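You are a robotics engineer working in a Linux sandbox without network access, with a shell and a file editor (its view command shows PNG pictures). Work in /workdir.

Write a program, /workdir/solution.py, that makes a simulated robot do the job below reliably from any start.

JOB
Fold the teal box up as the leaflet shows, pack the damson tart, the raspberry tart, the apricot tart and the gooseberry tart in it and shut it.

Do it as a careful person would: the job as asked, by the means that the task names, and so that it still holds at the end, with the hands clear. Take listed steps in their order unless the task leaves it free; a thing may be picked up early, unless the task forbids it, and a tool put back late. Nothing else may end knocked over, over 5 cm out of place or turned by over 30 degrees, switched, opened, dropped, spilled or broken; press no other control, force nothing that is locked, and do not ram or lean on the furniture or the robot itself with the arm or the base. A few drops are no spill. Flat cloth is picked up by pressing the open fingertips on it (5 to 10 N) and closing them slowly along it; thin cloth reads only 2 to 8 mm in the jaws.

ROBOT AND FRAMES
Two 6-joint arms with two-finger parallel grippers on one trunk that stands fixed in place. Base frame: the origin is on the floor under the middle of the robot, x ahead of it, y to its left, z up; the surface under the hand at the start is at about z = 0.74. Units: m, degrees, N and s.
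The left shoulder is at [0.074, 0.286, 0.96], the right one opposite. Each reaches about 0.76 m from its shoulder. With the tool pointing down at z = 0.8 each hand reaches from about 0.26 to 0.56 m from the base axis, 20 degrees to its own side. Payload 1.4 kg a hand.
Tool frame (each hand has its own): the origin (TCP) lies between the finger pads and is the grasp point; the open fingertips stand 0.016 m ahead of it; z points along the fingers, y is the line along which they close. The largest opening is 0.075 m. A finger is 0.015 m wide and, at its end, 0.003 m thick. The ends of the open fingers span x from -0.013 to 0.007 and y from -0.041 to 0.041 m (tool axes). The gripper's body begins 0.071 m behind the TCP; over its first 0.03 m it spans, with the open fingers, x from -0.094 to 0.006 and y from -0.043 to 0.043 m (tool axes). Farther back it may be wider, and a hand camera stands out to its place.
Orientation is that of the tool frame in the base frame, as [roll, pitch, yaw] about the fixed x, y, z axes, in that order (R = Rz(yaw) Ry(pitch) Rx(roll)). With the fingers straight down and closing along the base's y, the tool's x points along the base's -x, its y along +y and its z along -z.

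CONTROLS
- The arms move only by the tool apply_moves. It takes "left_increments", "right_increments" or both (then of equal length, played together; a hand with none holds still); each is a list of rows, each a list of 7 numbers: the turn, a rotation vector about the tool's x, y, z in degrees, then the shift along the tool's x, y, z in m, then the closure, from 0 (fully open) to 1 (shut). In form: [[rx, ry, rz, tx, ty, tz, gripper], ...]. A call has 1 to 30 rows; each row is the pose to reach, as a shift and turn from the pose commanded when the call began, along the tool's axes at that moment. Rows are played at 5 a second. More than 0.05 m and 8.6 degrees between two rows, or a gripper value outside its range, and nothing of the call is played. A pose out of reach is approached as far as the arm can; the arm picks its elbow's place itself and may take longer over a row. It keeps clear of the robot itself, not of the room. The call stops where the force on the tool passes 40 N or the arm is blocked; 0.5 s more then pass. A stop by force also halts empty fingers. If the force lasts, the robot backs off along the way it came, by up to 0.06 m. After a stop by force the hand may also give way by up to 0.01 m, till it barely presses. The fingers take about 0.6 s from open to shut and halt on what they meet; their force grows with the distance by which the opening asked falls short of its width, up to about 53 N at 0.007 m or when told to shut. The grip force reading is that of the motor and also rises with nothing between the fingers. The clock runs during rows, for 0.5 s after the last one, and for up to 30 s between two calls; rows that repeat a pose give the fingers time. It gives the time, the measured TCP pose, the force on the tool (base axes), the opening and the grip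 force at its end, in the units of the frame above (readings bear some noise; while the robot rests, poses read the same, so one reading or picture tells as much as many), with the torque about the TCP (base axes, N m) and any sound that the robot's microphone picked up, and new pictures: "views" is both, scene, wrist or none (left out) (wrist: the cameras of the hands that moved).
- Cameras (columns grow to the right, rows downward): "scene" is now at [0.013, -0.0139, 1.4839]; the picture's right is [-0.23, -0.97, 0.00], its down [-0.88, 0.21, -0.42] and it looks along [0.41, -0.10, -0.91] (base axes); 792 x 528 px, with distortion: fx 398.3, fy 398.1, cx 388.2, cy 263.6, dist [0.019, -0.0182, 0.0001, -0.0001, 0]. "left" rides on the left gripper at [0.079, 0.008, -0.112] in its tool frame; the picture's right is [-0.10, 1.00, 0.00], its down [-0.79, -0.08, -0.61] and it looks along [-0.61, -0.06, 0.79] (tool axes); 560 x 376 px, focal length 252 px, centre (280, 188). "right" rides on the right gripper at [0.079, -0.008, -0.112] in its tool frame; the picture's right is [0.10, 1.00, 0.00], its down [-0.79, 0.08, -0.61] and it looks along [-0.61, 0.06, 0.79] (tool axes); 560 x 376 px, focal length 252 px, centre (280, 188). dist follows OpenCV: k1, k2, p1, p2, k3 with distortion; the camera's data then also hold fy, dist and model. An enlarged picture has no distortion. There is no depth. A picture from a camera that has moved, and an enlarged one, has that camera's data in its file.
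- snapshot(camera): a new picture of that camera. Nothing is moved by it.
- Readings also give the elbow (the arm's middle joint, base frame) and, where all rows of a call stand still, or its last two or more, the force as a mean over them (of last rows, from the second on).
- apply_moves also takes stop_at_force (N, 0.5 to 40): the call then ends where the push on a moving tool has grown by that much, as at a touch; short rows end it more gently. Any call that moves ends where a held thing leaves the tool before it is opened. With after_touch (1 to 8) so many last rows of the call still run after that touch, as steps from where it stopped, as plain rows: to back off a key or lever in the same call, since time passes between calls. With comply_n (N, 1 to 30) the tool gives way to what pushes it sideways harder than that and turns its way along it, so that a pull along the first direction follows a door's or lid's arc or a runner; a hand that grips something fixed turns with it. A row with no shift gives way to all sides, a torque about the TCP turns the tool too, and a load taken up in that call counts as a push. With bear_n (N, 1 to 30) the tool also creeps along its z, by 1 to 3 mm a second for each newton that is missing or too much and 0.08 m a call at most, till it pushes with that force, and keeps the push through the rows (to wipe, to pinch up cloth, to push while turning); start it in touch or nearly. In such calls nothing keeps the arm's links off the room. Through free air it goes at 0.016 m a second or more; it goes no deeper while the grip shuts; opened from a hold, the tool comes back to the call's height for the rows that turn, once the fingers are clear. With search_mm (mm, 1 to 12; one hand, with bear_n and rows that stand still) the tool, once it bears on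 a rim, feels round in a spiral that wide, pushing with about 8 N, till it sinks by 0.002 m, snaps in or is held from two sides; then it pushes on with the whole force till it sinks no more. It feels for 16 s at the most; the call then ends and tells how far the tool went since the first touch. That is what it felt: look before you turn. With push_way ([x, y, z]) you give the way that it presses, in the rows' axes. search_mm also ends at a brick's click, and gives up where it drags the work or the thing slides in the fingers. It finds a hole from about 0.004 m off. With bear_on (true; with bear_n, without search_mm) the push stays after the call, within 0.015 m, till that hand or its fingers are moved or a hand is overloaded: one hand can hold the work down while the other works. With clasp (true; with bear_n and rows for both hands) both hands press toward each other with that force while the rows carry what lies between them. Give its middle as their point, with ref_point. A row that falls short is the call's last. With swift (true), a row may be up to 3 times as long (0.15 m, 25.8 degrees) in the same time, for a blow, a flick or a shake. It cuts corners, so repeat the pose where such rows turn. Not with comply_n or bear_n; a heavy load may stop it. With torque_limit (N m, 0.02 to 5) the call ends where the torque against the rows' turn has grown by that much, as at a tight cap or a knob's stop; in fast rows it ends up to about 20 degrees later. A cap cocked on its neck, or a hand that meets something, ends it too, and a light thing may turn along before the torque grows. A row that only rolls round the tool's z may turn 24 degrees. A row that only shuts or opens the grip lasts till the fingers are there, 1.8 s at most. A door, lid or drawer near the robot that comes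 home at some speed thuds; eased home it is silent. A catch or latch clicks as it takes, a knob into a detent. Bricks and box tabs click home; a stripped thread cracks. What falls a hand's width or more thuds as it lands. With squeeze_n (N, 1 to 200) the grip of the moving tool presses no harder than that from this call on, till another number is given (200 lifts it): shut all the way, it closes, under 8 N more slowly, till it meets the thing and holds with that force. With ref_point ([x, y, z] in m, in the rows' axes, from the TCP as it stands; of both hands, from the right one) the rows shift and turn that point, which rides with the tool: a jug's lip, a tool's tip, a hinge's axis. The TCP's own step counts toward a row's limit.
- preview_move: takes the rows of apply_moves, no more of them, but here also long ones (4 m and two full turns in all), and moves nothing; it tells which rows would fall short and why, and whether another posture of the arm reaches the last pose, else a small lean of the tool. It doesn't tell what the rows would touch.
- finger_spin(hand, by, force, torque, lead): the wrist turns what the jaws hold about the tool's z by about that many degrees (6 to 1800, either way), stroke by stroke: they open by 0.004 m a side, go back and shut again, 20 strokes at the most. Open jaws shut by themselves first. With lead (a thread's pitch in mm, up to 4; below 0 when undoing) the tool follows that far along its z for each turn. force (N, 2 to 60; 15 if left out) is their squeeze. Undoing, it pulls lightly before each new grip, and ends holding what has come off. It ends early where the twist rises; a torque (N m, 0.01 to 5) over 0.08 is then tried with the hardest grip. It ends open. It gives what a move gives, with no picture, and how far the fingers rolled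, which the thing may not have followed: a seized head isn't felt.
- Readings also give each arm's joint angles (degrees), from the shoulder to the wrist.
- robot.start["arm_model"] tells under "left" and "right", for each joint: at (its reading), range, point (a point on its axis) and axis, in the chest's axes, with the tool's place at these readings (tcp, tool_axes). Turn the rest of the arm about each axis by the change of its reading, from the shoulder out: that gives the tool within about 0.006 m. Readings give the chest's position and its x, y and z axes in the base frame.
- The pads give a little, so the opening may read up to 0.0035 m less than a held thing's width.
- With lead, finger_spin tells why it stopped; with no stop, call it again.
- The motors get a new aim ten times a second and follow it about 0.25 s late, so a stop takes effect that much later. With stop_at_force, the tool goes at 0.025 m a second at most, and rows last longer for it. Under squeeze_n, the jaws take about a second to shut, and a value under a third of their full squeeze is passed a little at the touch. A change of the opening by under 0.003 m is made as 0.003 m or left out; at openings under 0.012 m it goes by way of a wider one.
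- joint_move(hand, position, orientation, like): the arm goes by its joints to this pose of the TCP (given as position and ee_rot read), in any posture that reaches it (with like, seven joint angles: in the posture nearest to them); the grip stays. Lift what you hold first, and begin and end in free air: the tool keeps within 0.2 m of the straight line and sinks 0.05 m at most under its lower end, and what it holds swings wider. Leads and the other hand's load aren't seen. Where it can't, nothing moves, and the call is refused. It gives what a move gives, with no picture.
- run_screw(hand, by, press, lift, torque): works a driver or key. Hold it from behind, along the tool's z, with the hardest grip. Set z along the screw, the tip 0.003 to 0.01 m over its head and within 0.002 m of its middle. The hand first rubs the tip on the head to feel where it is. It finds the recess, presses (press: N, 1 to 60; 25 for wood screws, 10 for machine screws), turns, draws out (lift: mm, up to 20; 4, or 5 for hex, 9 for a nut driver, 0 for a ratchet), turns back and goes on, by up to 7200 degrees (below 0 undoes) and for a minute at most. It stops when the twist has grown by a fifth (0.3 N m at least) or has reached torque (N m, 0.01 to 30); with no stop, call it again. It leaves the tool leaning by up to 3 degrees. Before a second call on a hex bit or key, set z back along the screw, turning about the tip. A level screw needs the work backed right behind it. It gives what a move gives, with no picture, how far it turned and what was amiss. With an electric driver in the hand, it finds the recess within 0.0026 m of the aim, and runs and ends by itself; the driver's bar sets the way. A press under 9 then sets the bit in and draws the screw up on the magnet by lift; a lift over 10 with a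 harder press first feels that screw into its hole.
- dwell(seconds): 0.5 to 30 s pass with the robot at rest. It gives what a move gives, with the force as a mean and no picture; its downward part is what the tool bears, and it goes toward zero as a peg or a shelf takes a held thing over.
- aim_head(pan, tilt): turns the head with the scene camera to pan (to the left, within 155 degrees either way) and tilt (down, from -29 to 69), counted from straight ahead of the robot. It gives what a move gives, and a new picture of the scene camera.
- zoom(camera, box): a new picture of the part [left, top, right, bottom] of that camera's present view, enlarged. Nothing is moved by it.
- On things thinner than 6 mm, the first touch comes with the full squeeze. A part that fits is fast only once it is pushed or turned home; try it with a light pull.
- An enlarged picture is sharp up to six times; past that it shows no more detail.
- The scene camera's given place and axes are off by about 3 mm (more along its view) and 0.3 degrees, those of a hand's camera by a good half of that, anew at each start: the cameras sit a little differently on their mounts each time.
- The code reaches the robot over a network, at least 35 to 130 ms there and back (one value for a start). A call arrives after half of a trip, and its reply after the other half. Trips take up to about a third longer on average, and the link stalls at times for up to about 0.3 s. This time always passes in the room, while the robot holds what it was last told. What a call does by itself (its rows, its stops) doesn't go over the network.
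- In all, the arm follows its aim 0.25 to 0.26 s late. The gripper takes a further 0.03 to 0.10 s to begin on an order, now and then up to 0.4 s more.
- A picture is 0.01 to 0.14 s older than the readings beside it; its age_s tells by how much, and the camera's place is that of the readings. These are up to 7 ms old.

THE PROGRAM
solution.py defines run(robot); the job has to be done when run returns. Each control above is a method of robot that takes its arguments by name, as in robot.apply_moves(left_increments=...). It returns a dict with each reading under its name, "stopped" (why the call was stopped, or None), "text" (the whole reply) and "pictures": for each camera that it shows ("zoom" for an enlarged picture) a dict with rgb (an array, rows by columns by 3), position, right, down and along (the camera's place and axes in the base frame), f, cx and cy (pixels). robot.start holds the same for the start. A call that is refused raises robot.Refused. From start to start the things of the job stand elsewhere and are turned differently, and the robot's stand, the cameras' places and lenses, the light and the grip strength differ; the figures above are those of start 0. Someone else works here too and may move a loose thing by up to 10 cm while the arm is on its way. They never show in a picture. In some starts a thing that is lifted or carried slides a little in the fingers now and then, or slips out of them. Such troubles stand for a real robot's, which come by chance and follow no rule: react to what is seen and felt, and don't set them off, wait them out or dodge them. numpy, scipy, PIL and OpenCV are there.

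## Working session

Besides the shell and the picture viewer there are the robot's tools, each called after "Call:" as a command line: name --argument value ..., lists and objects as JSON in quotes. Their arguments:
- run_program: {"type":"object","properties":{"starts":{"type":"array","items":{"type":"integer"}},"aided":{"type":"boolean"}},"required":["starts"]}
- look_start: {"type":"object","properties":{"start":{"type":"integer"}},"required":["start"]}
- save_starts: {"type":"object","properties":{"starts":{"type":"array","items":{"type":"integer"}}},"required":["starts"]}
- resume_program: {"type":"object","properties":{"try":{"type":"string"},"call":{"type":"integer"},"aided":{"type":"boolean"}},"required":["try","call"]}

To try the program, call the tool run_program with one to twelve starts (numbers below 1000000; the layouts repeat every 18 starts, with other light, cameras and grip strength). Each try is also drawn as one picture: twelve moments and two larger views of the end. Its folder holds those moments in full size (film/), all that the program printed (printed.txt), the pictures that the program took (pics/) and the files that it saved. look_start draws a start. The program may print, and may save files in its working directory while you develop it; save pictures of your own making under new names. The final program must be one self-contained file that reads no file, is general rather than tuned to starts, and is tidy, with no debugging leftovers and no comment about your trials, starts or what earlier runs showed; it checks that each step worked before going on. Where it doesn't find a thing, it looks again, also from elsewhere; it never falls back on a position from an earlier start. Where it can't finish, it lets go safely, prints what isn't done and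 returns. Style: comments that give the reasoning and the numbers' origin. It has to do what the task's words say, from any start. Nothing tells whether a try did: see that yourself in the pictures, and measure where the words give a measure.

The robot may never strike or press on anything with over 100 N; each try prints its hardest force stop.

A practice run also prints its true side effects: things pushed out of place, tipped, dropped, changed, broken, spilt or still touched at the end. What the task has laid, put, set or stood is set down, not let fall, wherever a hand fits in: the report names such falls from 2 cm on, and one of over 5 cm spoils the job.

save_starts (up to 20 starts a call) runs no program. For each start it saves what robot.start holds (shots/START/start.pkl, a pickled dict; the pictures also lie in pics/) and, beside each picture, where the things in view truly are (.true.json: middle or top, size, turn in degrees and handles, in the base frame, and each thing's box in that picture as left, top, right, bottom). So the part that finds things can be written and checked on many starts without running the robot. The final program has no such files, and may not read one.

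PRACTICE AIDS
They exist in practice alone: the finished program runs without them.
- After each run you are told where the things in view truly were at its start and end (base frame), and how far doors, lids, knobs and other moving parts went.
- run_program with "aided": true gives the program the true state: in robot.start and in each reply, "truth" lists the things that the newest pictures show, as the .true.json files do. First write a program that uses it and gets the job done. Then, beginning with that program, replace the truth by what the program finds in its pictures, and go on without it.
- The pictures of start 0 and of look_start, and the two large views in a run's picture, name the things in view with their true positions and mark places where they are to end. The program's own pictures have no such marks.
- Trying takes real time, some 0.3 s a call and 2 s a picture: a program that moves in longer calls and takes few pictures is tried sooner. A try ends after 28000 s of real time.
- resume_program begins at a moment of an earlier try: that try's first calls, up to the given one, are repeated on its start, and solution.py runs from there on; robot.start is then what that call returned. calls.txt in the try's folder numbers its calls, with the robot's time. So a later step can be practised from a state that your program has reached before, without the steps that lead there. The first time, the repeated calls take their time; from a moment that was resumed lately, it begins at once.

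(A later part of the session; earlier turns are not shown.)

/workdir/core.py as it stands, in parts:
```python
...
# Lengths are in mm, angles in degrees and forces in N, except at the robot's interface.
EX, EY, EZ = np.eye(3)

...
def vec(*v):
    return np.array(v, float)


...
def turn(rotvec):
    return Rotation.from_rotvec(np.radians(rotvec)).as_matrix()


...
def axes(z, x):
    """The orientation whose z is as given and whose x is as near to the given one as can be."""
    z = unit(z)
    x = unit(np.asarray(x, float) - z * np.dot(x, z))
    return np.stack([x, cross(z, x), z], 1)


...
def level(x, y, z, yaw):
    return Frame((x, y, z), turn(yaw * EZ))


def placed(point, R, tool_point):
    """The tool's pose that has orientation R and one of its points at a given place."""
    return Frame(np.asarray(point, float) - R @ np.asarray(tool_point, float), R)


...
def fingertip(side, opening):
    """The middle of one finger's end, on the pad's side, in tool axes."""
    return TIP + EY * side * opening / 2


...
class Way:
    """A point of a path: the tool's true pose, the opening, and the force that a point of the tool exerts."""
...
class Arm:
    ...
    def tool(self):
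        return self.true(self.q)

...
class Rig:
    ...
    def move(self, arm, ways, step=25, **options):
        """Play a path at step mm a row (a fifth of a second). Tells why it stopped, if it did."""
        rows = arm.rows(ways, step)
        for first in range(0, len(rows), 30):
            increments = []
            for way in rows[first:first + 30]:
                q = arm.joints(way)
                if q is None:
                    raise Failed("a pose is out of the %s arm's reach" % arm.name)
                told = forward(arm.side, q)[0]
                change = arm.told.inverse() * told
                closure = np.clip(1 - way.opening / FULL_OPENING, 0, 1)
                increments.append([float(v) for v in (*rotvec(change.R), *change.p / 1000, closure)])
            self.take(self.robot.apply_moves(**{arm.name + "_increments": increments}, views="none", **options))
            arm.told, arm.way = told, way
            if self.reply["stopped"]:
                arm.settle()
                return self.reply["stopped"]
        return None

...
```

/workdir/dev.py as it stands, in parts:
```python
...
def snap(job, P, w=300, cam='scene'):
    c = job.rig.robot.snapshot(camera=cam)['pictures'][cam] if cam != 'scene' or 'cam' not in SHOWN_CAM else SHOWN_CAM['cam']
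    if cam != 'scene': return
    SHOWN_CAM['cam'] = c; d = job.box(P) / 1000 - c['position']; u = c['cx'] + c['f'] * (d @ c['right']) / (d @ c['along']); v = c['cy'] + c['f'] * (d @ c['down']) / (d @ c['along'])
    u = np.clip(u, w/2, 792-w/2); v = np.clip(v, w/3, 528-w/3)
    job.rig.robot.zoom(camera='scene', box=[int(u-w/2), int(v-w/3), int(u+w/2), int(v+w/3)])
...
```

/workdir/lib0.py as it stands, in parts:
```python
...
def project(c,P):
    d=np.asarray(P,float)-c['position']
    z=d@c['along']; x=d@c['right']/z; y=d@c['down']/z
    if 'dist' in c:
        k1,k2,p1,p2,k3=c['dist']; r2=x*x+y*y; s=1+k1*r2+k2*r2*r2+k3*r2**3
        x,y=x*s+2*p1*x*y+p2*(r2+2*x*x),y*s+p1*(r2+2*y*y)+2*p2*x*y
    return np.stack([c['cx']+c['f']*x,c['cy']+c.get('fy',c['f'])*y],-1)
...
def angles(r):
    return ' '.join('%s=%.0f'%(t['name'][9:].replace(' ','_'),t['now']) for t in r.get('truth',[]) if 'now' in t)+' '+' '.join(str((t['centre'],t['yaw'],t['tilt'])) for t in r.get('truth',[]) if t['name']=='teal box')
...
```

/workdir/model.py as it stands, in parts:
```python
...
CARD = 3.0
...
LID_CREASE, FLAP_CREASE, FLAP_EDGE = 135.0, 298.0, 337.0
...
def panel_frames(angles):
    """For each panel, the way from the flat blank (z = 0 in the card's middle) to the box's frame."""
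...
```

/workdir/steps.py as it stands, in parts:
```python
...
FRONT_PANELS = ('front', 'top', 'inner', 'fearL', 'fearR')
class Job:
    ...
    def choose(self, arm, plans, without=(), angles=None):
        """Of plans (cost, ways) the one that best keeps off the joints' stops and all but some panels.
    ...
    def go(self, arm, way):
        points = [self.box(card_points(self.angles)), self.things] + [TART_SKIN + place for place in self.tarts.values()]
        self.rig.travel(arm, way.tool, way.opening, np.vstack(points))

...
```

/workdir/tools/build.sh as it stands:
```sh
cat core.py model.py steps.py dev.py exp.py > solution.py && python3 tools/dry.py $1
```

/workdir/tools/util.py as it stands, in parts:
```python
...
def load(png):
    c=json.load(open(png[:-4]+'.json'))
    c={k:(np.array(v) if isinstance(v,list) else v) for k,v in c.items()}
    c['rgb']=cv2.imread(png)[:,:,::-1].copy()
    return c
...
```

View /tmp/a.png

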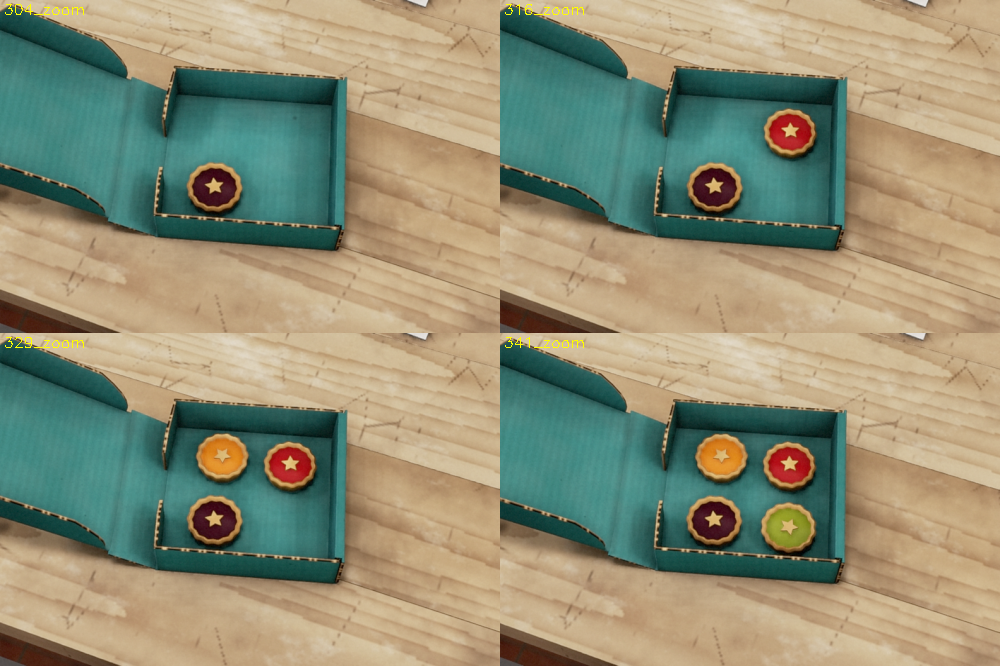

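```bash
cd /workdir && sed -i 's/views="none", \*\*options))/**{"views": VIEWS[0], **options}))/' core.py && sed -i 's/^EX, EY, EZ = np.eye(3)/EX, EY, EZ = np.eye(3)\nVIEWS = ["none"]/' core.py && cat >> steps.py <<'E'

    # ------------------------------------------------------------ shutting

    def shut(self):
        rig, left, right = self.rig, self.left, self.right
        first = self.angles["back"], self.angles["lid"]

        def guarding(lean, pitch):
            R = turn(lean * EX) @ axes(-EZ, -EX) @ turn(-pitch * EY)
            corner = vec(5 * np.sign(pitch), -2.2, 16)
            return [Way(self.box * placed((0, -81.5, z), R, corner), 0, -press * EZ, corner)
                    for z, press in ((72, 0), (54, 0), (51, 6))]

        def pushing(flip, pitch):
            def way(back, lid, along, lean, up=0.0, off=0.0):
                R = turn(-lean * EX) @ axes(-EZ, flip * EX) @ turn(-pitch * EY)
                at = vec(5 * np.sign(pitch) * (not up), flip * (2.2 + up / 6), 16 - up)
                point = panel_frames({"back": back, "lid": lid})["lid"]((0, LID_CREASE + along, -CARD / 2 - off))
                return Way(self.box * placed(point, R, at), 0, at=at)

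            return [way(*first, 195, 50, 20, 10), way(*first, 166, 50, 20), way(45, 12, 164, 50, 20), way(55, 22, 164, 50, 20),
                    way(58, 27, 143, 48), way(65, 27, 100, 42), way(77, 27, 60, 35), way(88, 35, 45, 25),
                    way(90, 50, 45, 12), way(90, 65, 48, 0), way(90, 73, 52, 0), way(90, 81, 56, 0)]

        guard = self.choose(right, [(abs(lean - 30) / 5 + pitch / 12, guarding(lean, pitch)) for lean in (30, 35) for pitch in (0, 15, 30)], FRONT_PANELS)
        push = self.choose(left, [(abs(pitch) / 12, pushing(flip, pitch)) for flip in (1, -1) for pitch in (0, 15, 30, -15)],
                           ["back", "lid", "flap", "wingL", "wingR"])
        self.go(right, guard[0])
        rig.move(right, guard[1:] + guard[-1:], step=8, squeeze_n=15)
        self.go(left, push[0])
        VIEWS[0] = 'scene'
        for way in push[1:]:
            rig.move(left, [way], step=10)
E
cat > exp.py <<'E'
def main(job):
    job.box=level(419.7,137.8,740,15.4); job.angles.update(sideL=89,sideR=88.5,fearL=90,fearR=90,front=89.5,top=86,inner=93,bearR=85,bearL=88,wingL=85,wingR=86,back=31,lid=-1,flap=85); rig=job.rig
    job.look(); job.shut(); snap(job,(0,0,40),200)
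E
sh tools/build.sh
```

```text
#plan cost 1.2 room 8.0
#plan cost 0.0 room 8.0
END t30 box 419.7 137.8 y15.4 t0 | front=89.5 top=86.0 inner=93.0 back=31.0 flap=85.0 sideR=88.5 fearR=90.0 bearR=85.0 wingR=86.0 sideL=89.0 fearL=90.0 bearL=88.0 wingL=85.0
```

Call:
resume_program --try "051_start2" --call 282 --aided true

```text
start 2: the program ran to its end; ended at 833 s after 19 calls; force stops 0; side effects: sr box lid is still touched; picture: runs/052_start2/film.png
truly, at the start (base frame, m): teal box middle [0.435, 0.058, 0.741], turned 6.0 degrees; damson tart middle [0.435, -0.321, 0.761], turned -39.0 degrees; teal box inside top [0.435, 0.06, 0.743], turned 6.0 degrees; raspberry tart middle [0.501, -0.374, 0.761], turned -16.0 degrees; apricot tart middle [0.492, -0.251, 0.761], turned 7.0 degrees; gooseberry tart middle [0.557, -0.304, 0.761], turned 30.0 degrees; teal box left side middle [0.33, 0.048, 0.741], turned to 0.0 degrees (shut 90.0, open 0.0); teal box left front ear middle [0.341, -0.064, 0.741], turned to -0.0 degrees (shut 90.0, open 0.0); teal box left back ear middle [0.319, 0.158, 0.741], turned to 0.0 degrees (shut 90.0, open 0.0); teal box front wall middle [0.446, -0.052, 0.741], turned to -0.0 degrees (shut 90.0, open 0.0); teal box back wall middle [0.424, 0.169, 0.741], turned to -0.0 degrees (shut 90.0, open 0.0); cooling board middle [0.496, -0.312, 0.746], turned -39.0 degrees; teal box wall top middle [0.448, -0.079, 0.741], turned to -0.0 degrees (shut 90.0, open 0.0); teal box inner wall middle [0.451, -0.106, 0.741], turned to 0.0 degrees (shut 90.0, open 0.0); teal box left lid wing middle [0.319, 0.268, 0.741], turned to 0.0 degrees (shut 90.0, open 0.0); teal box right side middle [0.54, 0.069, 0.741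], turned to 0.0 degrees (shut 90.0, open 0.0)
truly, at the end (base frame, m): teal box middle [0.435, 0.064, 0.741], turned 12.0 degrees; damson tart middle [0.395, 0.095, 0.752], turned -12.0 degrees; teal box inside top [0.435, 0.066, 0.743], turned 12.0 degrees; raspberry tart middle [0.477, 0.039, 0.752], turned -18.0 degrees; apricot tart middle [0.466, 0.109, 0.752], turned 19.0 degrees; gooseberry tart middle [0.409, 0.021, 0.752], turned 27.0 degrees; teal box back wall middle [0.417, 0.148, 0.766], turned to 90.5 degrees (shut 90.0, open 0.0); teal box lid middle [0.42, 0.135, 0.87], turned to 9.1 degrees (shut 90.0, open 0.0); teal box wall top middle [0.453, -0.018, 0.79], turned to 82.3 degrees (shut 90.0, open 0.0); teal box inner wall middle [0.452, -0.014, 0.767], turned to 96.7 degrees (shut 90.0, open 0.0); teal box front wall middle [0.454, -0.021, 0.766], turned to 89.4 degrees (shut 90.0, open 0.0); teal box left back ear middle [0.364, 0.134, 0.766], turned to 90.0 degrees (shut 90.0, open 0.0); teal box right back ear middle [0.471, 0.157, 0.766], turned to 90.0 degrees (shut 90.0, open 0.0); teal box right side middle [0.515, 0.081, 0.766], turned to 89.5 degrees (shut 90.0, open 0.0); teal box left front ear middle [0.402, -0.029, 0.766], turned to 89.6 degrees (shut 90.0, open 0.0); teal box left side middle [0.356, 0.047, 0.766], turned to 89.4 degrees (shut 90.0, open 0.0)
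truly, parts that move: teal box left side turns from 90 (shut) to 0 (open) degrees: 0 at the start, 0 to 89.4 on the way, 89.4 at the end; teal box left front ear turns from 90 (shut) to 0 (open) degrees: -0 at the start, -0 to 89.6 on the way, 89.6 at the end; teal box left back ear turns from 90 (shut) to 0 (open) degrees: 0 at the start, 0 to 90 on the way, 90 at the end; teal box front wall turns from 90 (shut) to 0 (open) degrees: -0 at the start, -0 to 89.5 on the way, 89.4 at the end; teal box back wall turns from 90 (shut) to 0 (open) degrees: -0 at the start, -0 to 90.5 on the way, 90.5 at the end; teal box wall top turns from 90 (shut) to 0 (open) degrees: -0 at the start, -0 to 82.3 on the way, 82.3 at the end; teal box inner wall turns from 90 (shut) to 0 (open) degrees: 0 at the start, 0 to 96.8 on the way, 96.7 at the end; teal box left lid wing turns from 90 (shut) to 0 (open) degrees: 0 at the start, 0 to 84.7 on the way, 84.7 at the end
t0 | back=79.2 lid=7.4 | at [ -0.6 107.8 146.3] e [-0.4  0.2  1. ] F [-2.  1.  1.] o0.0 g16  
shut:l t826 box 421.1 134.4 y15.3 t0 | back=87.9 | at [ -1.7  88.2 108. ] e [-1.1  1.3  0.8] F [0. 2. 2.] o0.0 g17  
shut:l t828 box 429.2 101.8 y14.4 t0 | back=81.9 lid=5.5 bearR=89.0 | at [  0.2 100.4  89.6] e [ 1.5 -0.7  1.2] F [-1.  2.  0.] o0.0 g17  
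shut:l t829 box 430.8 94.6 y14.6 t0 | lid=7.7 | at [ 0.8 96.8 79.6] e [ 1.4  0.2 -0.4] F [ 4. -1.  0.] o0.0 g17  
shut:l t831 box 433.9 72.9 y12.7 t0 | lid=10.3 | at [ -1.1 109.9  71.3] e [ 0.4  0.9 -0.2] F [-3.  3.  0.] o0.0 g17  
shut:l t831 box 434.6 69.4 y12.5 t0 | lid=11.6 | at [ -2.4 108.5  66.4] e [-0.8  2.3 -0.1] F [-3.  4.  1.] o0.0 g17  
shut:l t832 box 436.9 57.2 y12.3 t0 | lid=9.1 | at [ -1.7 113.6  61.6] e [-0.5  0.8  1.4] F [-5.  4.  0.] o0.0 g17  
END t832 box 436.9 57.2 y12.3 t0 | front=89.4 top=82.3 inner=96.7 back=81.9 lid=9.1 flap=84.8 sideR=89.5 fearR=90.0 bearR=89.0 wingR=86.1 sideL=89.4 fearL=90.0 bearL=88.1 wingL=84.7
```

```bash
cd /workdir && cat > tools/crop.py <<'E'
import sys,glob,cv2,numpy as np
sys.path.insert(0,'tools'); from util import *
d=sorted(glob.glob('runs/*/'))[-1]; P=np.array(eval(sys.argv[1]))/1000; w=int(sys.argv[2]); cols=int(sys.argv[3]); W=int(sys.argv[4]); fs=sorted(glob.glob(d+'pics/*scene.png'))
if len(sys.argv)>5: fs=eval('fs[%s]'%sys.argv[5])
ims=[]
for f in fs:
    c=load(f); u,v=project(c,P); im=cv2.getRectSubPix(c['rgb'][:,:,::-1].copy(),(w,w*3//4),(float(u),float(v))); im=cv2.resize(im,(W,W*3//4),interpolation=cv2.INTER_CUBIC); cv2.putText(im,f.split('/')[-1][:3],(2,14),0,.5,(0,255,255)); ims.append(im)
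while len(ims)%cols: ims.append(ims[0]*0)
cv2.imwrite('/tmp/a.png',np.vstack([np.hstack(ims[i:i+cols]) for i in range(0,len(ims),cols)]))
E
grep -v '^$' $(ls -d runs/*/ | tail -1)printed.txt | cut -c1-200; python3 tools/crop.py "(400,170,800)" 240 4 350
```

```text
#plan cost 1.2 room 8.0
#plan cost 0.0 room 8.0
go:r t809 box 420.5 136.7 y15.6 t0 |  | at [  4.9 -79.   75.9] e [0.9 1.1 1.6] F [-1.  0.  2.] o0.0 g12  
shut:r t811 box 420.9 134.6 y15.4 t0 |  | at [ -2.1 -80.3  47.7] e [-1.7 -1.1 -3.3] F [7. 2. 5.] o0.0 g13  
go:l t816 box 420.9 134.5 y15.5 t0 |  | at [  0.7 294.6  96.2] e [ 0.5  1.  -0. ] F [-4. -3.  2.] o0.0 g17  
shut:l t817 box 420.9 134.5 y15.5 t0 |  | at [  1.  275.9 106.4] e [ 0.7  0.7 -1.2] F [ 3.  2. -2.] o0.0 g16  
shut:l t820 box 420.9 134.4 y15.4 t0 | back=53.4 lid=2.6 | at [ -0.1 214.  172.5] e [-0.1  0.1  0.1] F [ 4.  2. -2.] o0.0 g17  
shut:l t822 box 421.0 134.4 y15.4 t0 | back=70.1 lid=5.7 | at [ -1.6 157.  198.9] e [-1.3  1.8 -1.7] F [ 4.  2. -1.] o0.0 g17  
shut:l t823 box 420.9 134.5 y15.4 t0 | back=74.4 | at [ -0.9 127.7 184.6] e [-0.6 -0.9 -0.2] F [ 3.  1. -1.] o0.0 g17  
shut:l t825 box 420.9 134.4 y15.4 t0 | back=79.2 lid=7.4 | at [ -0.6 107.8 146.3] e [-0.4  0.2  1. ] F [-2.  1.  1.] o0.0 g16  
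shut:l t826 box 421.1 134.4 y15.3 t0 | back=87.9 | at [ -1.7  88.2 108. ] e [-1.1  1.3  0.8] F [0. 2. 2.] o0.0 g17  
shut:l t828 box 429.2 101.8 y14.4 t0 | back=81.9 lid=5.5 bearR=89.0 | at [  0.2 100.4  89.6] e [ 1.5 -0.7  1.2] F [-1.  2.  0.] o0.0 g17  
shut:l t829 box 430.8 94.6 y14.6 t0 | lid=7.7 | at [ 0.8 96.8 79.6] e [ 1.4  0.2 -0.4] F [ 4. -1.  0.] o0.0 g17  
shut:l t831 box 433.9 72.9 y12.7 t0 | lid=10.3 | at [ -1.1 109.9  71.3] e [ 0.4  0.9 -0.2] F [-3.  3.  0.] o0.0 g17  
shut:l t831 box 434.6 69.4 y12.5 t0 | lid=11.6 | at [ -2.4 108.5  66.4] e [-0.8  2.3 -0.1] F [-3.  4.  1.] o0.0 g17  
shut:l t832 box 436.9 57.2 y12.3 t0 | lid=9.1 | at [ -1.7 113.6  61.6] e [-0.5  0.8  1.4] F [-5.  4.  0.] o0.0 g17  
END t832 box 436.9 57.2 y12.3 t0 | front=89.4 top=82.3 inner=96.7 back=81.9 lid=9.1 flap=84.8 sideR=89.5 fearR=90.0 bearR=89.0 wingR=86.1 sideL=89.4 fearL=90.0 bearL=88.1 wingL=84.7
```

View /tmp/a.png

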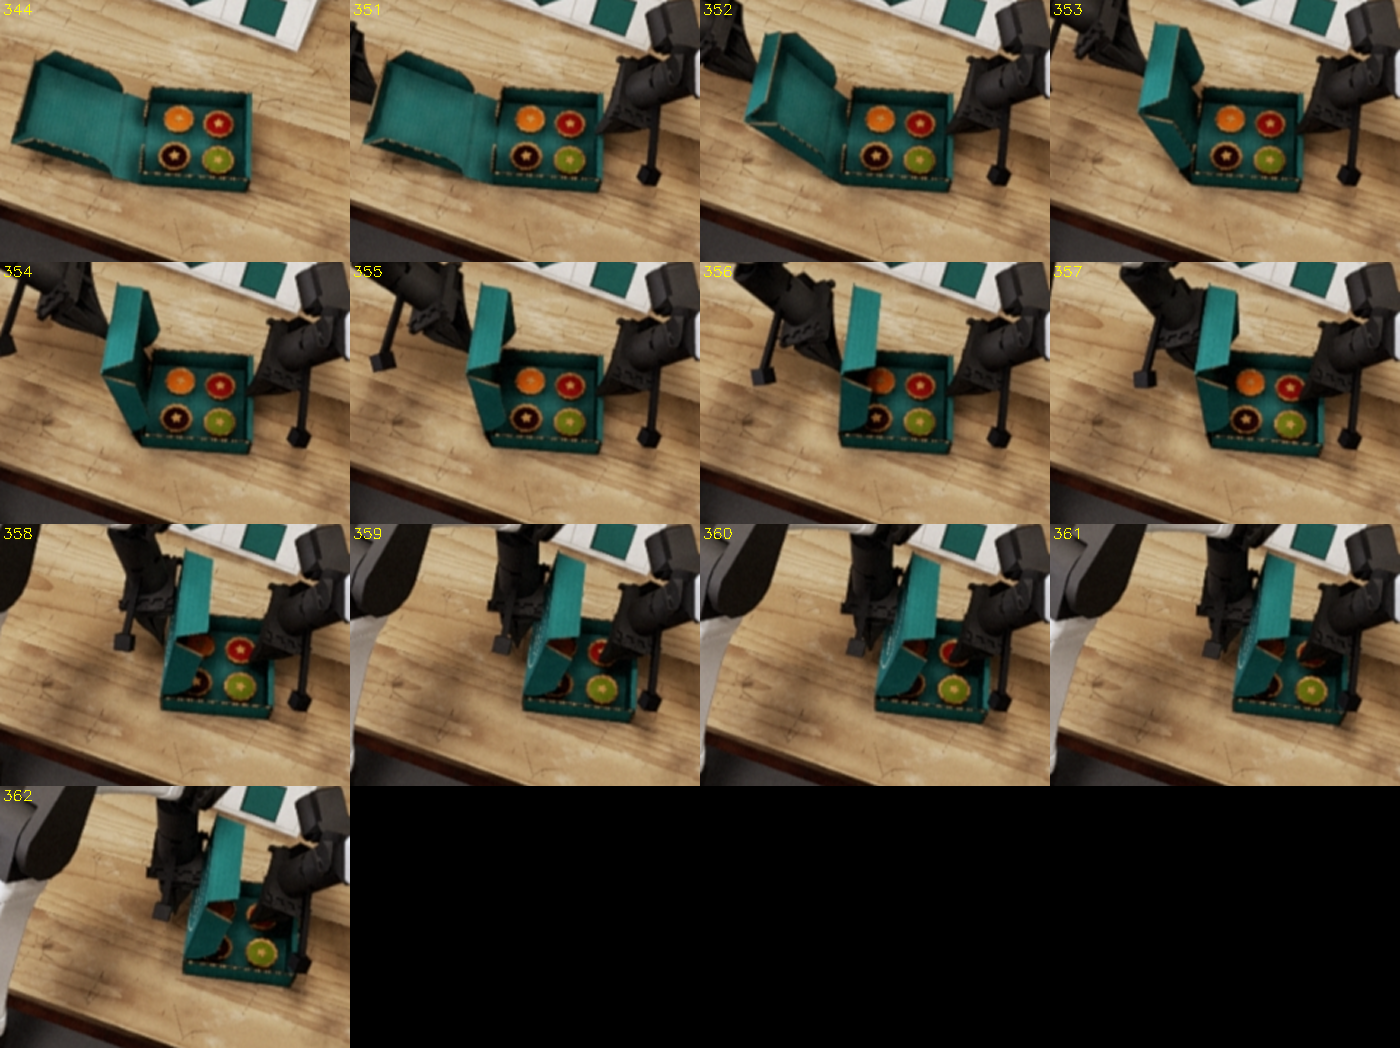

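```bash
cd /workdir && python3 - <<'E'
s=open('steps.py').read()
a=s.index("        def guarding(lean, pitch):"); b=s.index("        def pushing(flip")
s=s[:a]+'''        def guarding(lean, pitch):
            R = turn(lean * EX) @ axes(-EZ, -EX) @ turn(-pitch * EY)
            at = fingertip(-1, 17)
            return [Way(self.box * placed((0, y, z), R, at), 17, -press * EZ, at)
                    for y, z, press in ((-100, 70, 0), (-92, 42, 0), (-89, 37, 3))]

'''+s[b:]
a=s.index("            return [way(*first, 195"); b=s.index("        guard = self.choose")
s=s[:a]+'''            return [way(*first, 195, 50, 20, 10), way(*first, 166, 50, 20), way(55, 3, 164, 50, 20), way(75, 6, 164, 45, 20),
                    way(88, 8, 140, 38), way(90, 18, 130, 25), way(90, 32, 118, 12), way(90, 45, 106, 5),
                    way(90, 55, 98, 0), way(90, 65, 90, 0), way(90, 73, 85, 0), way(90, 78, 85, 0), way(90, 82, 85, 0)]

'''+s[b:]
open('steps.py','w').write(s)
E
sh tools/build.sh
```

```text
#plan cost 1.2 room 8.0
#plan cost 0.0 room 8.0
END t30 box 419.7 137.8 y15.4 t0 | front=89.5 top=86.0 inner=93.0 back=31.0 flap=85.0 sideR=88.5 fearR=90.0 bearR=85.0 wingR=86.0 sideL=89.0 fearL=90.0 bearL=88.0 wingL=85.0
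```

Call:
resume_program --try "051_start2" --call 282 --aided true

```text
start 2: the program ran to its end; ended at 834 s after 20 calls; force stops 0; side effects: sr box inner is still touched; sr box lid is still touched; sr box flap is still touched; picture: runs/053_start2/film.png
truly, at the start (base frame, m): teal box middle [0.435, 0.058, 0.741], turned 6.0 degrees; damson tart middle [0.435, -0.321, 0.761], turned -39.0 degrees; teal box inside top [0.435, 0.06, 0.743], turned 6.0 degrees; raspberry tart middle [0.501, -0.374, 0.761], turned -16.0 degrees; apricot tart middle [0.492, -0.251, 0.761], turned 7.0 degrees; gooseberry tart middle [0.557, -0.304, 0.761], turned 30.0 degrees; teal box left side middle [0.33, 0.048, 0.741], turned to 0.0 degrees (shut 90.0, open 0.0); teal box left front ear middle [0.341, -0.064, 0.741], turned to -0.0 degrees (shut 90.0, open 0.0); teal box left back ear middle [0.319, 0.158, 0.741], turned to 0.0 degrees (shut 90.0, open 0.0); teal box front wall middle [0.446, -0.052, 0.741], turned to -0.0 degrees (shut 90.0, open 0.0); teal box back wall middle [0.424, 0.169, 0.741], turned to -0.0 degrees (shut 90.0, open 0.0); cooling board middle [0.496, -0.312, 0.746], turned -39.0 degrees; teal box wall top middle [0.448, -0.079, 0.741], turned to -0.0 degrees (shut 90.0, open 0.0); teal box inner wall middle [0.451, -0.106, 0.741], turned to 0.0 degrees (shut 90.0, open 0.0); teal box left lid wing middle [0.319, 0.268, 0.741], turned to 0.0 degrees (shut 90.0, open 0.0); teal box right side middle [0.54, 0.069, 0.741], turned to 0.0 degrees (shut 90.0, open 0.0)
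truly, at the end (base frame, m): teal box middle [0.421, 0.134, 0.741], turned 15.0 degrees; gooseberry tart middle [0.397, 0.089, 0.752], turned 30.0 degrees; teal box wall top middle [0.443, 0.053, 0.79], turned to 82.3 degrees (shut 90.0, open 0.0); teal box lid middle [0.42, 0.14, 0.803], turned to 80.8 degrees (shut 90.0, open 0.0); teal box lid flap middle [0.44, 0.065, 0.796], turned to 106.8 degrees (shut 90.0, open 0.0); teal box front wall middle [0.444, 0.05, 0.766], turned to 89.5 degrees (shut 90.0, open 0.0); teal box inner wall middle [0.442, 0.057, 0.767], turned to 96.8 degrees (shut 90.0, open 0.0); teal box left front ear middle [0.393, 0.039, 0.766], turned to 89.6 degrees (shut 90.0, open 0.0); teal box left lid wing middle [0.346, 0.113, 0.785], turned to 87.6 degrees (shut 90.0, open 0.0); teal box back wall middle [0.398, 0.217, 0.766], turned to 90.0 degrees (shut 90.0, open 0.0); teal box right side middle [0.5, 0.155, 0.766], turned to 89.5 degrees (shut 90.0, open 0.0); teal box left side middle [0.342, 0.112, 0.766], turned to 89.4 degrees (shut 90.0, open 0.0); teal box left back ear middle [0.346, 0.2, 0.766], turned to 89.6 degrees (shut 90.0, open 0.0); cooling board middle [0.496, -0.312, 0.746], turned -39.0 degrees; box leaflet middle [0.793, 0.223, 0.873], turned -96.0 degrees
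truly, parts that move: teal box left side turns from 90 (shut) to 0 (open) degrees: 0 at the start, 0 to 89.4 on the way, 89.4 at the end; teal box left front ear turns from 90 (shut) to 0 (open) degrees: -0 at the start, -0 to 89.6 on the way, 89.6 at the end; teal box left back ear turns from 90 (shut) to 0 (open) degrees: 0 at the start, 0 to 89.6 on the way, 89.6 at the end; teal box front wall turns from 90 (shut) to 0 (open) degrees: -0 at the start, -0 to 89.5 on the way, 89.5 at the end; teal box back wall turns from 90 (shut) to 0 (open) degrees: -0 at the start, -0 to 90.5 on the way, 90 at the end; teal box wall top turns from 90 (shut) to 0 (open) degrees: -0 at the start, -0 to 82.3 on the way, 82.3 at the end; teal box inner wall turns from 90 (shut) to 0 (open) degrees: 0 at the start, 0 to 96.8 on the way, 96.8 at the end; teal box left lid wing turns from 90 (shut) to 0 (open) degrees: 0 at the start, 0 to 87.6 on the way, 87.6 at the end
t0 | lid=29.5 | at [ -0.7  32.1 150.9] e [-0.4  2.8  0.1] F [-6.  4. -1.] o0.0 g26  
shut:l t828 box 420.9 133.9 y15.4 t0 | back=90.5 lid=43.1 | at [ -0.6  16.4 127.1] e [-0.4  0.7  1.1] F [-7.  5. -0.] o0.0 g25  
shut:l t830 box 421.1 133.8 y15.4 t0 | lid=53.3 wingL=87.1 | at [ -0.9  11.1 108.3] e [-0.6  0.8  1. ] F [-6.  5.  0.] o0.0 g26  
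shut:l t830 box 421.0 133.7 y15.4 t0 | lid=63.4 | at [ 0.2  8.  91.5] e [ 0.5 -0.9  2.2] F [-0. -1.  4.] o0.0 g26  
shut:l t832 box 421.0 133.7 y15.3 t0 | lid=70.7 flap=94.4 | at [-0.1  8.3 79.7] e [ 0.1 -0.6  3.5] F [ 3. -2.  7.] o0.0 g26  
shut:l t832 box 421.0 133.6 y15.4 t0 | lid=74.6 | at [-0.3  7.4 74.5] e [-0.2  0.4  5.4] F [-2.  3.  6.] o0.0 g26  
shut:l t833 box 421.0 133.8 y15.3 t0 | lid=80.8 | at [-0.1  5.8 66. ] e [0.2 0.  2.8] F [-0.  1.  4.] o0.0 g25  
END t833 box 421.0 133.8 y15.3 t0 | front=89.5 top=82.3 inner=96.8 back=90.0 lid=80.8 flap=94.4 sideR=89.5 fearR=90.0 bearR=84.2 wingR=86.1 sideL=89.4 fearL=90.0 bearL=88.1 wingL=87.6
```

```bash
cd /workdir && grep -v '^$' $(ls -d runs/*/ | tail -1)printed.txt | cut -c1-200 | head -9; python3 tools/crop.py "(410,140,800)" 180 4 350 "-8:"
```

```text
#plan cost 1.2 room 8.0
#plan cost 0.0 room 8.0
go:r t809 box 420.5 136.7 y15.6 t0 |  | at [ -2.3 -91.4  76. ] e [-1.5  1.1  1.8] F [4. 1. 1.] o17.0 g0  
shut:r t811 box 420.6 136.7 y15.5 t0 |  | at [ -3.2 -89.5  36.2] e [-2.3 -0.7 -0.8] F [-0. -1.  2.] o17.0 g1  
go:l t816 box 420.6 136.5 y15.5 t0 |  | at [  0.1 292.5  96.2] e [ 0.1  0.9 -0.1] F [-2. -2.  2.] o0.0 g26  
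shut:l t817 box 420.7 136.5 y15.5 t0 |  | at [  0.8 274.3 106.7] e [ 0.8  1.1 -0.9] F [-3. -3.  1.] o0.0 g26  
shut:l t820 box 420.9 135.2 y15.4 t0 | back=56.3 lid=3.1 | at [ -0.7 204.4 178.2] e [-0.3  0.1 -1.2] F [ 4.  3. -1.] o0.0 g25  
shut:l t822 box 421.0 134.9 y15.4 t0 | back=77.4 lid=7.1 | at [ -1.1 129.  208.7] e [-0.6  0.7 -1.3] F [ 3.  2. -1.] o0.0 g26  
shut:l t824 box 420.9 135.0 y15.4 t0 | back=89.2 | at [ -2.8  76.5 189.1] e [-2.5 -0.6 -0.2] F [ 1.  2. -1.] o0.0 g26  
```

View /tmp/a.png

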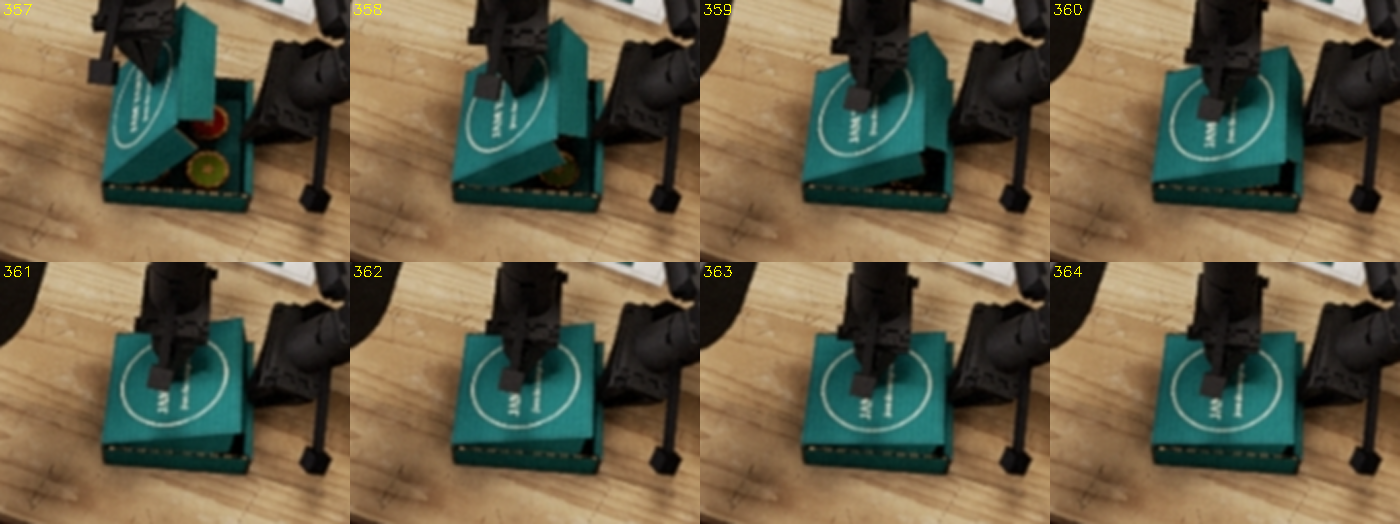

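```bash
cd /workdir && python3 - <<'E'
s=open('steps.py').read()
s=s.replace('''        VIEWS[0] = 'scene'
        for way in push[1:]:
            rig.move(left, [way], step=10)
''','''        rig.move(left, push[1:-5], step=12)
        VIEWS[0] = 'scene'
        rig.move(right, [Way(guard[-1].tool + -45 * guard[-1].tool.R[:, 2], 17)], step=10)
        for way in push[-5:]:
            rig.move(left, [way], step=8)
''')
s=s.replace("def way(back, lid, along, lean, up=0.0, off=0.0):","def way(back, lid, along, lean, up=0.0, off=0.0, press=0.0):")
s=s.replace("return Way(self.box * placed(point, R, at), 0, at=at)","return Way(self.box * placed(point, R, at), 0, -press * EZ, at)")
s=s.replace("way(90, 82, 85, 0)]","way(90, 82, 85, 0, press=3),\n                    way(90, 89, 100, 0, press=3), way(90, 89, 120, 0, press=10), way(90, 89, 120, 0, press=10), way(90, 89, 120, 0, off=4), way(90, 89, 120, 0, off=50)]")
open('steps.py','w').write(s)
E
echo "    job.rig.wait(10); see(job,'after',(0,0,40),150)" >> exp.py; sh tools/build.sh
```

```text
#plan cost 1.2 room 8.0
#plan cost 0.0 room 8.0
END t48 box 419.7 137.8 y15.4 t0 | front=89.5 top=86.0 inner=93.0 back=31.0 flap=85.0 sideR=88.5 fearR=90.0 bearR=85.0 wingR=86.0 sideL=89.0 fearL=90.0 bearL=88.0 wingL=85.0
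```

Call:
resume_program --try "051_start2" --call 282 --aided true

```text
start 2: the program ran to its end; ended at 863 s after 23 calls; force stops 0; side effects: none; picture: runs/054_start2/film.png
truly, at the start (base frame, m): teal box middle [0.435, 0.058, 0.741], turned 6.0 degrees; damson tart middle [0.435, -0.321, 0.761], turned -39.0 degrees; teal box inside top [0.435, 0.06, 0.743], turned 6.0 degrees; raspberry tart middle [0.501, -0.374, 0.761], turned -16.0 degrees; apricot tart middle [0.492, -0.251, 0.761], turned 7.0 degrees; gooseberry tart middle [0.557, -0.304, 0.761], turned 30.0 degrees; teal box left side middle [0.33, 0.048, 0.741], turned to 0.0 degrees (shut 90.0, open 0.0); teal box left front ear middle [0.341, -0.064, 0.741], turned to -0.0 degrees (shut 90.0, open 0.0); teal box left back ear middle [0.319, 0.158, 0.741], turned to 0.0 degrees (shut 90.0, open 0.0); teal box front wall middle [0.446, -0.052, 0.741], turned to -0.0 degrees (shut 90.0, open 0.0); teal box back wall middle [0.424, 0.169, 0.741], turned to -0.0 degrees (shut 90.0, open 0.0); cooling board middle [0.496, -0.312, 0.746], turned -39.0 degrees; teal box wall top middle [0.448, -0.079, 0.741], turned to -0.0 degrees (shut 90.0, open 0.0); teal box inner wall middle [0.451, -0.106, 0.741], turned to 0.0 degrees (shut 90.0, open 0.0); teal box left lid wing middle [0.319, 0.268, 0.741], turned to 0.0 degrees (shut 90.0, open 0.0); teal box right side middle [0.54, 0.069, 0.741], turned to 0.0 degrees (shut 90.0, open 0.0)
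truly, at the end (base frame, m): teal box middle [0.422, 0.132, 0.741], turned 15.0 degrees
truly, parts that move: teal box left side turns from 90 (shut) to 0 (open) degrees: 0 at the start, 0 to 89.4 on the way, 89.4 at the end; teal box left front ear turns from 90 (shut) to 0 (open) degrees: -0 at the start, -0 to 89.6 on the way, 89.6 at the end; teal box left back ear turns from 90 (shut) to 0 (open) degrees: 0 at the start, 0 to 89.9 on the way, 89.9 at the end; teal box front wall turns from 90 (shut) to 0 (open) degrees: -0 at the start, -0 to 89.5 on the way, 89.4 at the end; teal box back wall turns from 90 (shut) to 0 (open) degrees: -0 at the start, -0 to 90.5 on the way, 90.4 at the end; teal box wall top turns from 90 (shut) to 0 (open) degrees: -0 at the start, -0 to 82.3 on the way, 82.3 at the end; teal box inner wall turns from 90 (shut) to 0 (open) degrees: 0 at the start, 0 to 96.8 on the way, 96.8 at the end; teal box left lid wing turns from 90 (shut) to 0 (open) degrees: 0 at the start, 0 to 87.8 on the way, 87.8 at the end
=90.0 | at [-0.5 -6.7 52.7] e [-0.4  2.5 -0.5] F [-6.  5.  2.] o0.0 g27  
shut:l t829 box 421.4 131.8 y15.0 t0 | lid=91.8 | at [ -0.  -14.7  48.7] e [-0.1 13.5 -4.8] F [-3.  6.  7.] o0.0 g27  
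shut:l t830 box 421.4 131.8 y15.0 t0 |  | at [ -0.1 -14.8  48.8] e [-0.1 13.4 -4.7] F [-3.  5.  6.] o0.0 g27  
shut:l t831 box 421.6 131.8 y15.0 t0 |  | at [  0.  -26.9  55.7] e [ 0.1  1.2 -1.8] F [ 4. -3. -1.] o0.0 g27  
shut:l t833 box 421.6 131.8 y15.0 t0 |  | at [ -1.4 -26.1 102.3] e [-1.3  1.2 -1.2] F [ 0. -0. -3.] o0.0 g27  
go:l t853 box 421.5 131.7 y15.0 t0 | flap=88.5 bearL=89.9 | at [-120.4  526.8  281.6] e [ 0.   0.9 -0.1] F [1. 4. 3.] o0.0 g27  
go:r t862 box 420.0 136.7 y15.4 t0 |  | at [-459.5 -667.7  282.8] e [ 2.8 -1.1 -1.9] F [ 0. -4.  1.] o16.0 g0  
after t863 box 420.0 136.7 y15.4 t0 |  clicks 0
END t863 box 420.0 136.7 y15.4 t0 | front=89.5 top=82.3 inner=96.8 back=89.8 lid=91.8 flap=88.5 sideR=89.5 fearR=90.0 bearR=84.2 wingR=87.7 sideL=89.4 fearL=90.0 bearL=89.9 wingL=87.6
```

```bash
cd /workdir && grep -v '^$' $(ls -d runs/*/ | tail -1)printed.txt | cut -c1-200 | sed -n 6,10p; python3 tools/crop.py "(410,140,800)" 180 4 350 "-8:"
```

```text
shut:l t825 box 420.9 134.7 y15.3 t0 | back=89.8 lid=82.5 flap=106.8 wingR=87.7 wingL=87.6 | at [-0.5  5.  63.7] e [-0.2  0.1  0.5] F [-0.  1.  5.] o0.0 g28  
shut:r t827 box 420.9 134.0 y14.7 t0 |  | at [-11.  -99.8  78.2] e [-0.4  0.8 -0.7] F [ 5.  1. -1.] o16.0 g0  
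shut:l t828 box 421.2 132.8 y15.0 t0 | lid=90.0 | at [-0.5 -6.7 52.7] e [-0.4  2.5 -0.5] F [-6.  5.  2.] o0.0 g27  
shut:l t829 box 421.4 131.8 y15.0 t0 | lid=91.8 | at [ -0.  -14.7  48.7] e [-0.1 13.5 -4.8] F [-3.  6.  7.] o0.0 g27  
shut:l t830 box 421.4 131.8 y15.0 t0 |  | at [ -0.1 -14.8  48.8] e [-0.1 13.4 -4.7] F [-3.  5.  6.] o0.0 g27  
```

View /tmp/a.png

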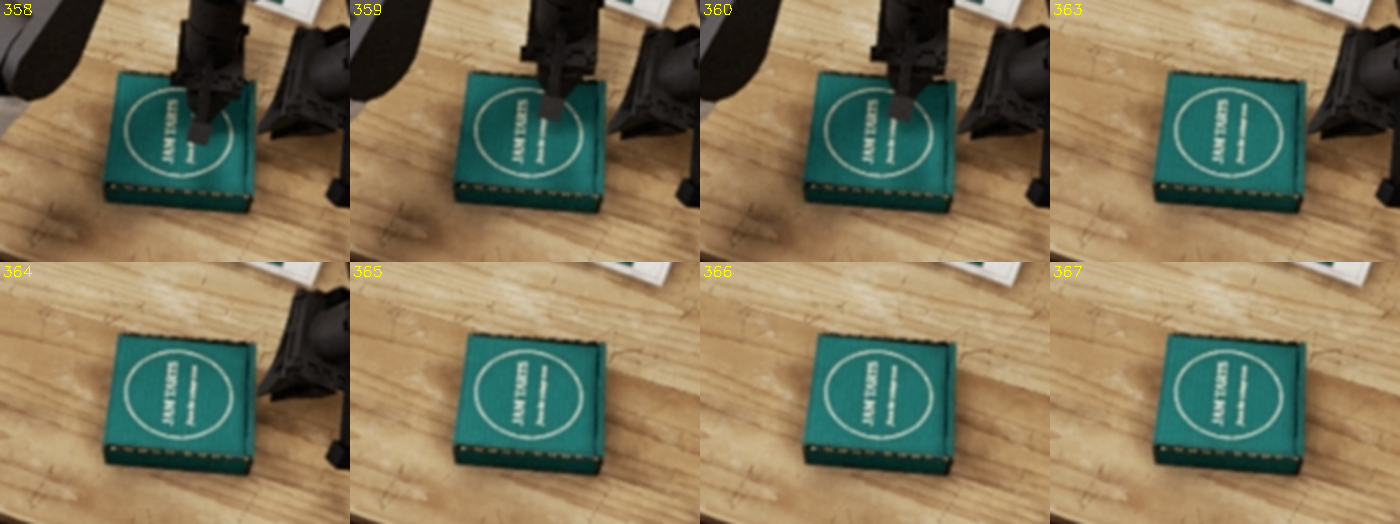

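```bash
cd /workdir
mkdir -p keep && cp core.py model.py steps.py dev.py keep/; ls runs/051_start2/pics | tail -8; cat runs/051_start2/pics/341_zoom.json; echo; cat $(ls runs/051_start2/pics/*scene.json | tail -1); echo; cat shots/2/pics/*left.json | head -c 900; echo; cat tools/fingerfit0.py; python3 -c "
import pickle; s=pickle.load(open('shots/2/start.pkl','rb')); print(s.keys()); print({k:v for k,v in s['pictures']['left'].items() if k!='rgb'}); print(s['left_position'],s['left_ee_rot'])"
```

```text
328_scene.json
328_scene.png
329_zoom.json
329_zoom.png
340_scene.json
340_scene.png
341_zoom.json
341_zoom.png
{"position": [0.0143, 0.0221, 1.4872], "right": [0.3433, -0.9392, 0.0], "down": [-0.8297, -0.3033, -0.4686], "along": [0.4401, 0.1609, -0.8834], "f": 1360.7, "cx": 349.6, "cy": 297.6, "age_s": 0.029}
{"position": [0.0143, 0.0221, 1.4872], "right": [0.3433, -0.9392, 0.0], "down": [-0.8297, -0.3033, -0.4686], "along": [0.4401, 0.1609, -0.8834], "f": 345.2, "cx": 388.2, "cy": 263.6, "fy": 345.1, "dist": [0.019, -0.0182, 0.0001, -0.0001, 0], "model": "radial", "age_s": 0.022}
{"position": [0.192, 0.0381, 1.0631], "right": [0.0995, 0.995, -0.0025], "down": [0.7839, -0.0769, 0.6161], "along": [0.6129, -0.0633, -0.7877], "f": 251.7, "cx": 280.0, "cy": 188.0, "age_s": 0.026}
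__name__='x'
exec(open('tools/flat.py').read()); exec(open('lib1.py').read())
import pickle
from scipy.optimize import least_squares
from scipy.ndimage import map_coordinates
np.set_printoptions(precision=2,suppress=True,linewidth=200)
# finger edges: list of points (x, outward y from the pad, z), tangent
def edges(g):
    t0,t1,zk,t2,xf,kf=g
    E=[]
    def line(a,b,n):
        a,b=np.array(a,float),np.array(b,float)
        for u in (np.arange(n)+.5)/n: E.append([*(a+(b-a)*u),*unit(b-a)])
    line((6,t0+(t1-t0)*.12,16+(zk-16)*.12),(6,t1,zk+0),10)
    line((6,t1+(t2-t1)*.1,zk+(-50-zk)*.1),(6,t2,-50),14)
    line((xf-kf*2,0,14),(xf-kf*36,0,-20),12)
    line((6,0.8,16),(6,t0-0.8,16),2)
    return np.array(E)
def cam_of(st,h):
    c=st['pictures'][h]; Rt=rpy(st[h+'_ee_rot'])
    return dict(position=Rt.T@(c['position']-st[h+'_position'])*1000,right=Rt.T@c['right'],down=Rt.T@c['down'],along=Rt.T@c['along'],f=c['f'],cx=c['cx'],cy=c['cy'],rgb=c['rgb'])
cams=[cam_of(pickle.load(open(f'shots/{i}/start.pkl','rb')),h) for h in('left','right') for i in range(18)]
def pts(g,o=75):
    E=edges(g); out=[]
    for s in(1,-1): out.append(np.c_[E[:,0],s*(E[:,1]+o/2),E[:,2],E[:,3],s*E[:,4],E[:,5],np.full(len(E),s)])
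    return np.vstack(out)
g=np.array([3,7,-10,22,-5.5,0.9]); offs=np.zeros((36,3))
sign=np.r_[np.ones(24),-np.ones(12),-np.ones(2)]; sign=np.r_[sign,-sign]
for rad in(10,7,4,2,2):
    obs=[]
    for c,o in zip(cams,offs):
        E=pts(g); uv=project(c,E[:,:3]-o); T=project(c,E[:,:3]+E[:,3:6]-o)-uv; T/=np.linalg.norm(T,axis=1)[:,None]; N=np.c_[T[:,1],-T[:,0]]*sign[:,None]
        L=cv2.GaussianBlur(c['rgb'].astype(np.float32).mean(2),(0,0),.7)
        s=np.arange(-rad-1,rad+1.1,.25); q=uv[:,None]+s[None,:,None]*N[:,None]; pr=map_coordinates(L,[q[...,1],q[...,0]],order=1)
        gr=pr[:,8:]-pr[:,:-8]; k=gr.argmax(1); ok=gr.max(1)>25
        obs.append((uv+s[k+4,None]*N,N,ok))
    def res(x):
        E=pts(x[:6])[:,:3]; O=x[6:].reshape(36,3)
        return np.concatenate([((project(c,E-o)-t)*N).sum(1)[ok] for c,o,(t,N,ok) in zip(cams,O,obs)]+[O.ravel()*.05,(x[:6]-g)*.01])
    o=least_squares(res,np.r_[g,offs.ravel()],loss='soft_l1',f_scale=.4); g=o.x[:6]; offs=o.x[6:].reshape(36,3)
    print(g,np.median(abs(o.fun)),np.mean([k[2].mean() for k in obs]))
print(np.c_[offs[:18],offs[18:]]); print(offs[:18].mean(0),offs[18:].mean(0),offs.std(0))
c=cams[2]; im=cv2.resize(c['rgb'][130:330,80:480,::-1],None,fx=3,fy=3,interpolation=cv2.INTER_CUBIC); im=(255*(im/255)**.6).astype(np.uint8)
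for u in project(c,pts(g)[:,:3]-offs[2]): cv2.circle(im,tuple(map(int,(u+.5-[80,130])*3)),2,(0,0,255),-1)
cv2.imwrite('/tmp/a.png',im)
dict_keys(['stopped', 'text', 'clock', 'left_position', 'left_ee_rot', 'left_force', 'left_wrist_torque', 'left_opening', 'left_gripper_force', 'left_joint angles', 'left_elbow', 'right_position', 'right_ee_rot', 'right_force', 'right_wrist_torque', 'right_opening', 'right_gripper_force', 'right_joint angles', 'right_elbow', 'chest position', 'chest axes', 'head pan, tilt', 'pictures', 'arm_model'])
{'position': array([0.192 , 0.0381, 1.0631]), 'right': array([ 0.0995,  0.995 , -0.0025]), 'down': array([ 0.7839, -0.0769,  0.6161]), 'along': array([ 0.6129, -0.0633, -0.7877]), 'f': 251.7, 'cx': 280.0, 'cy': 188.0, 'age_s': 0.026}
[0.2721, 0.0316, 0.9516] [-179.9, 0.2, 179.9]
```

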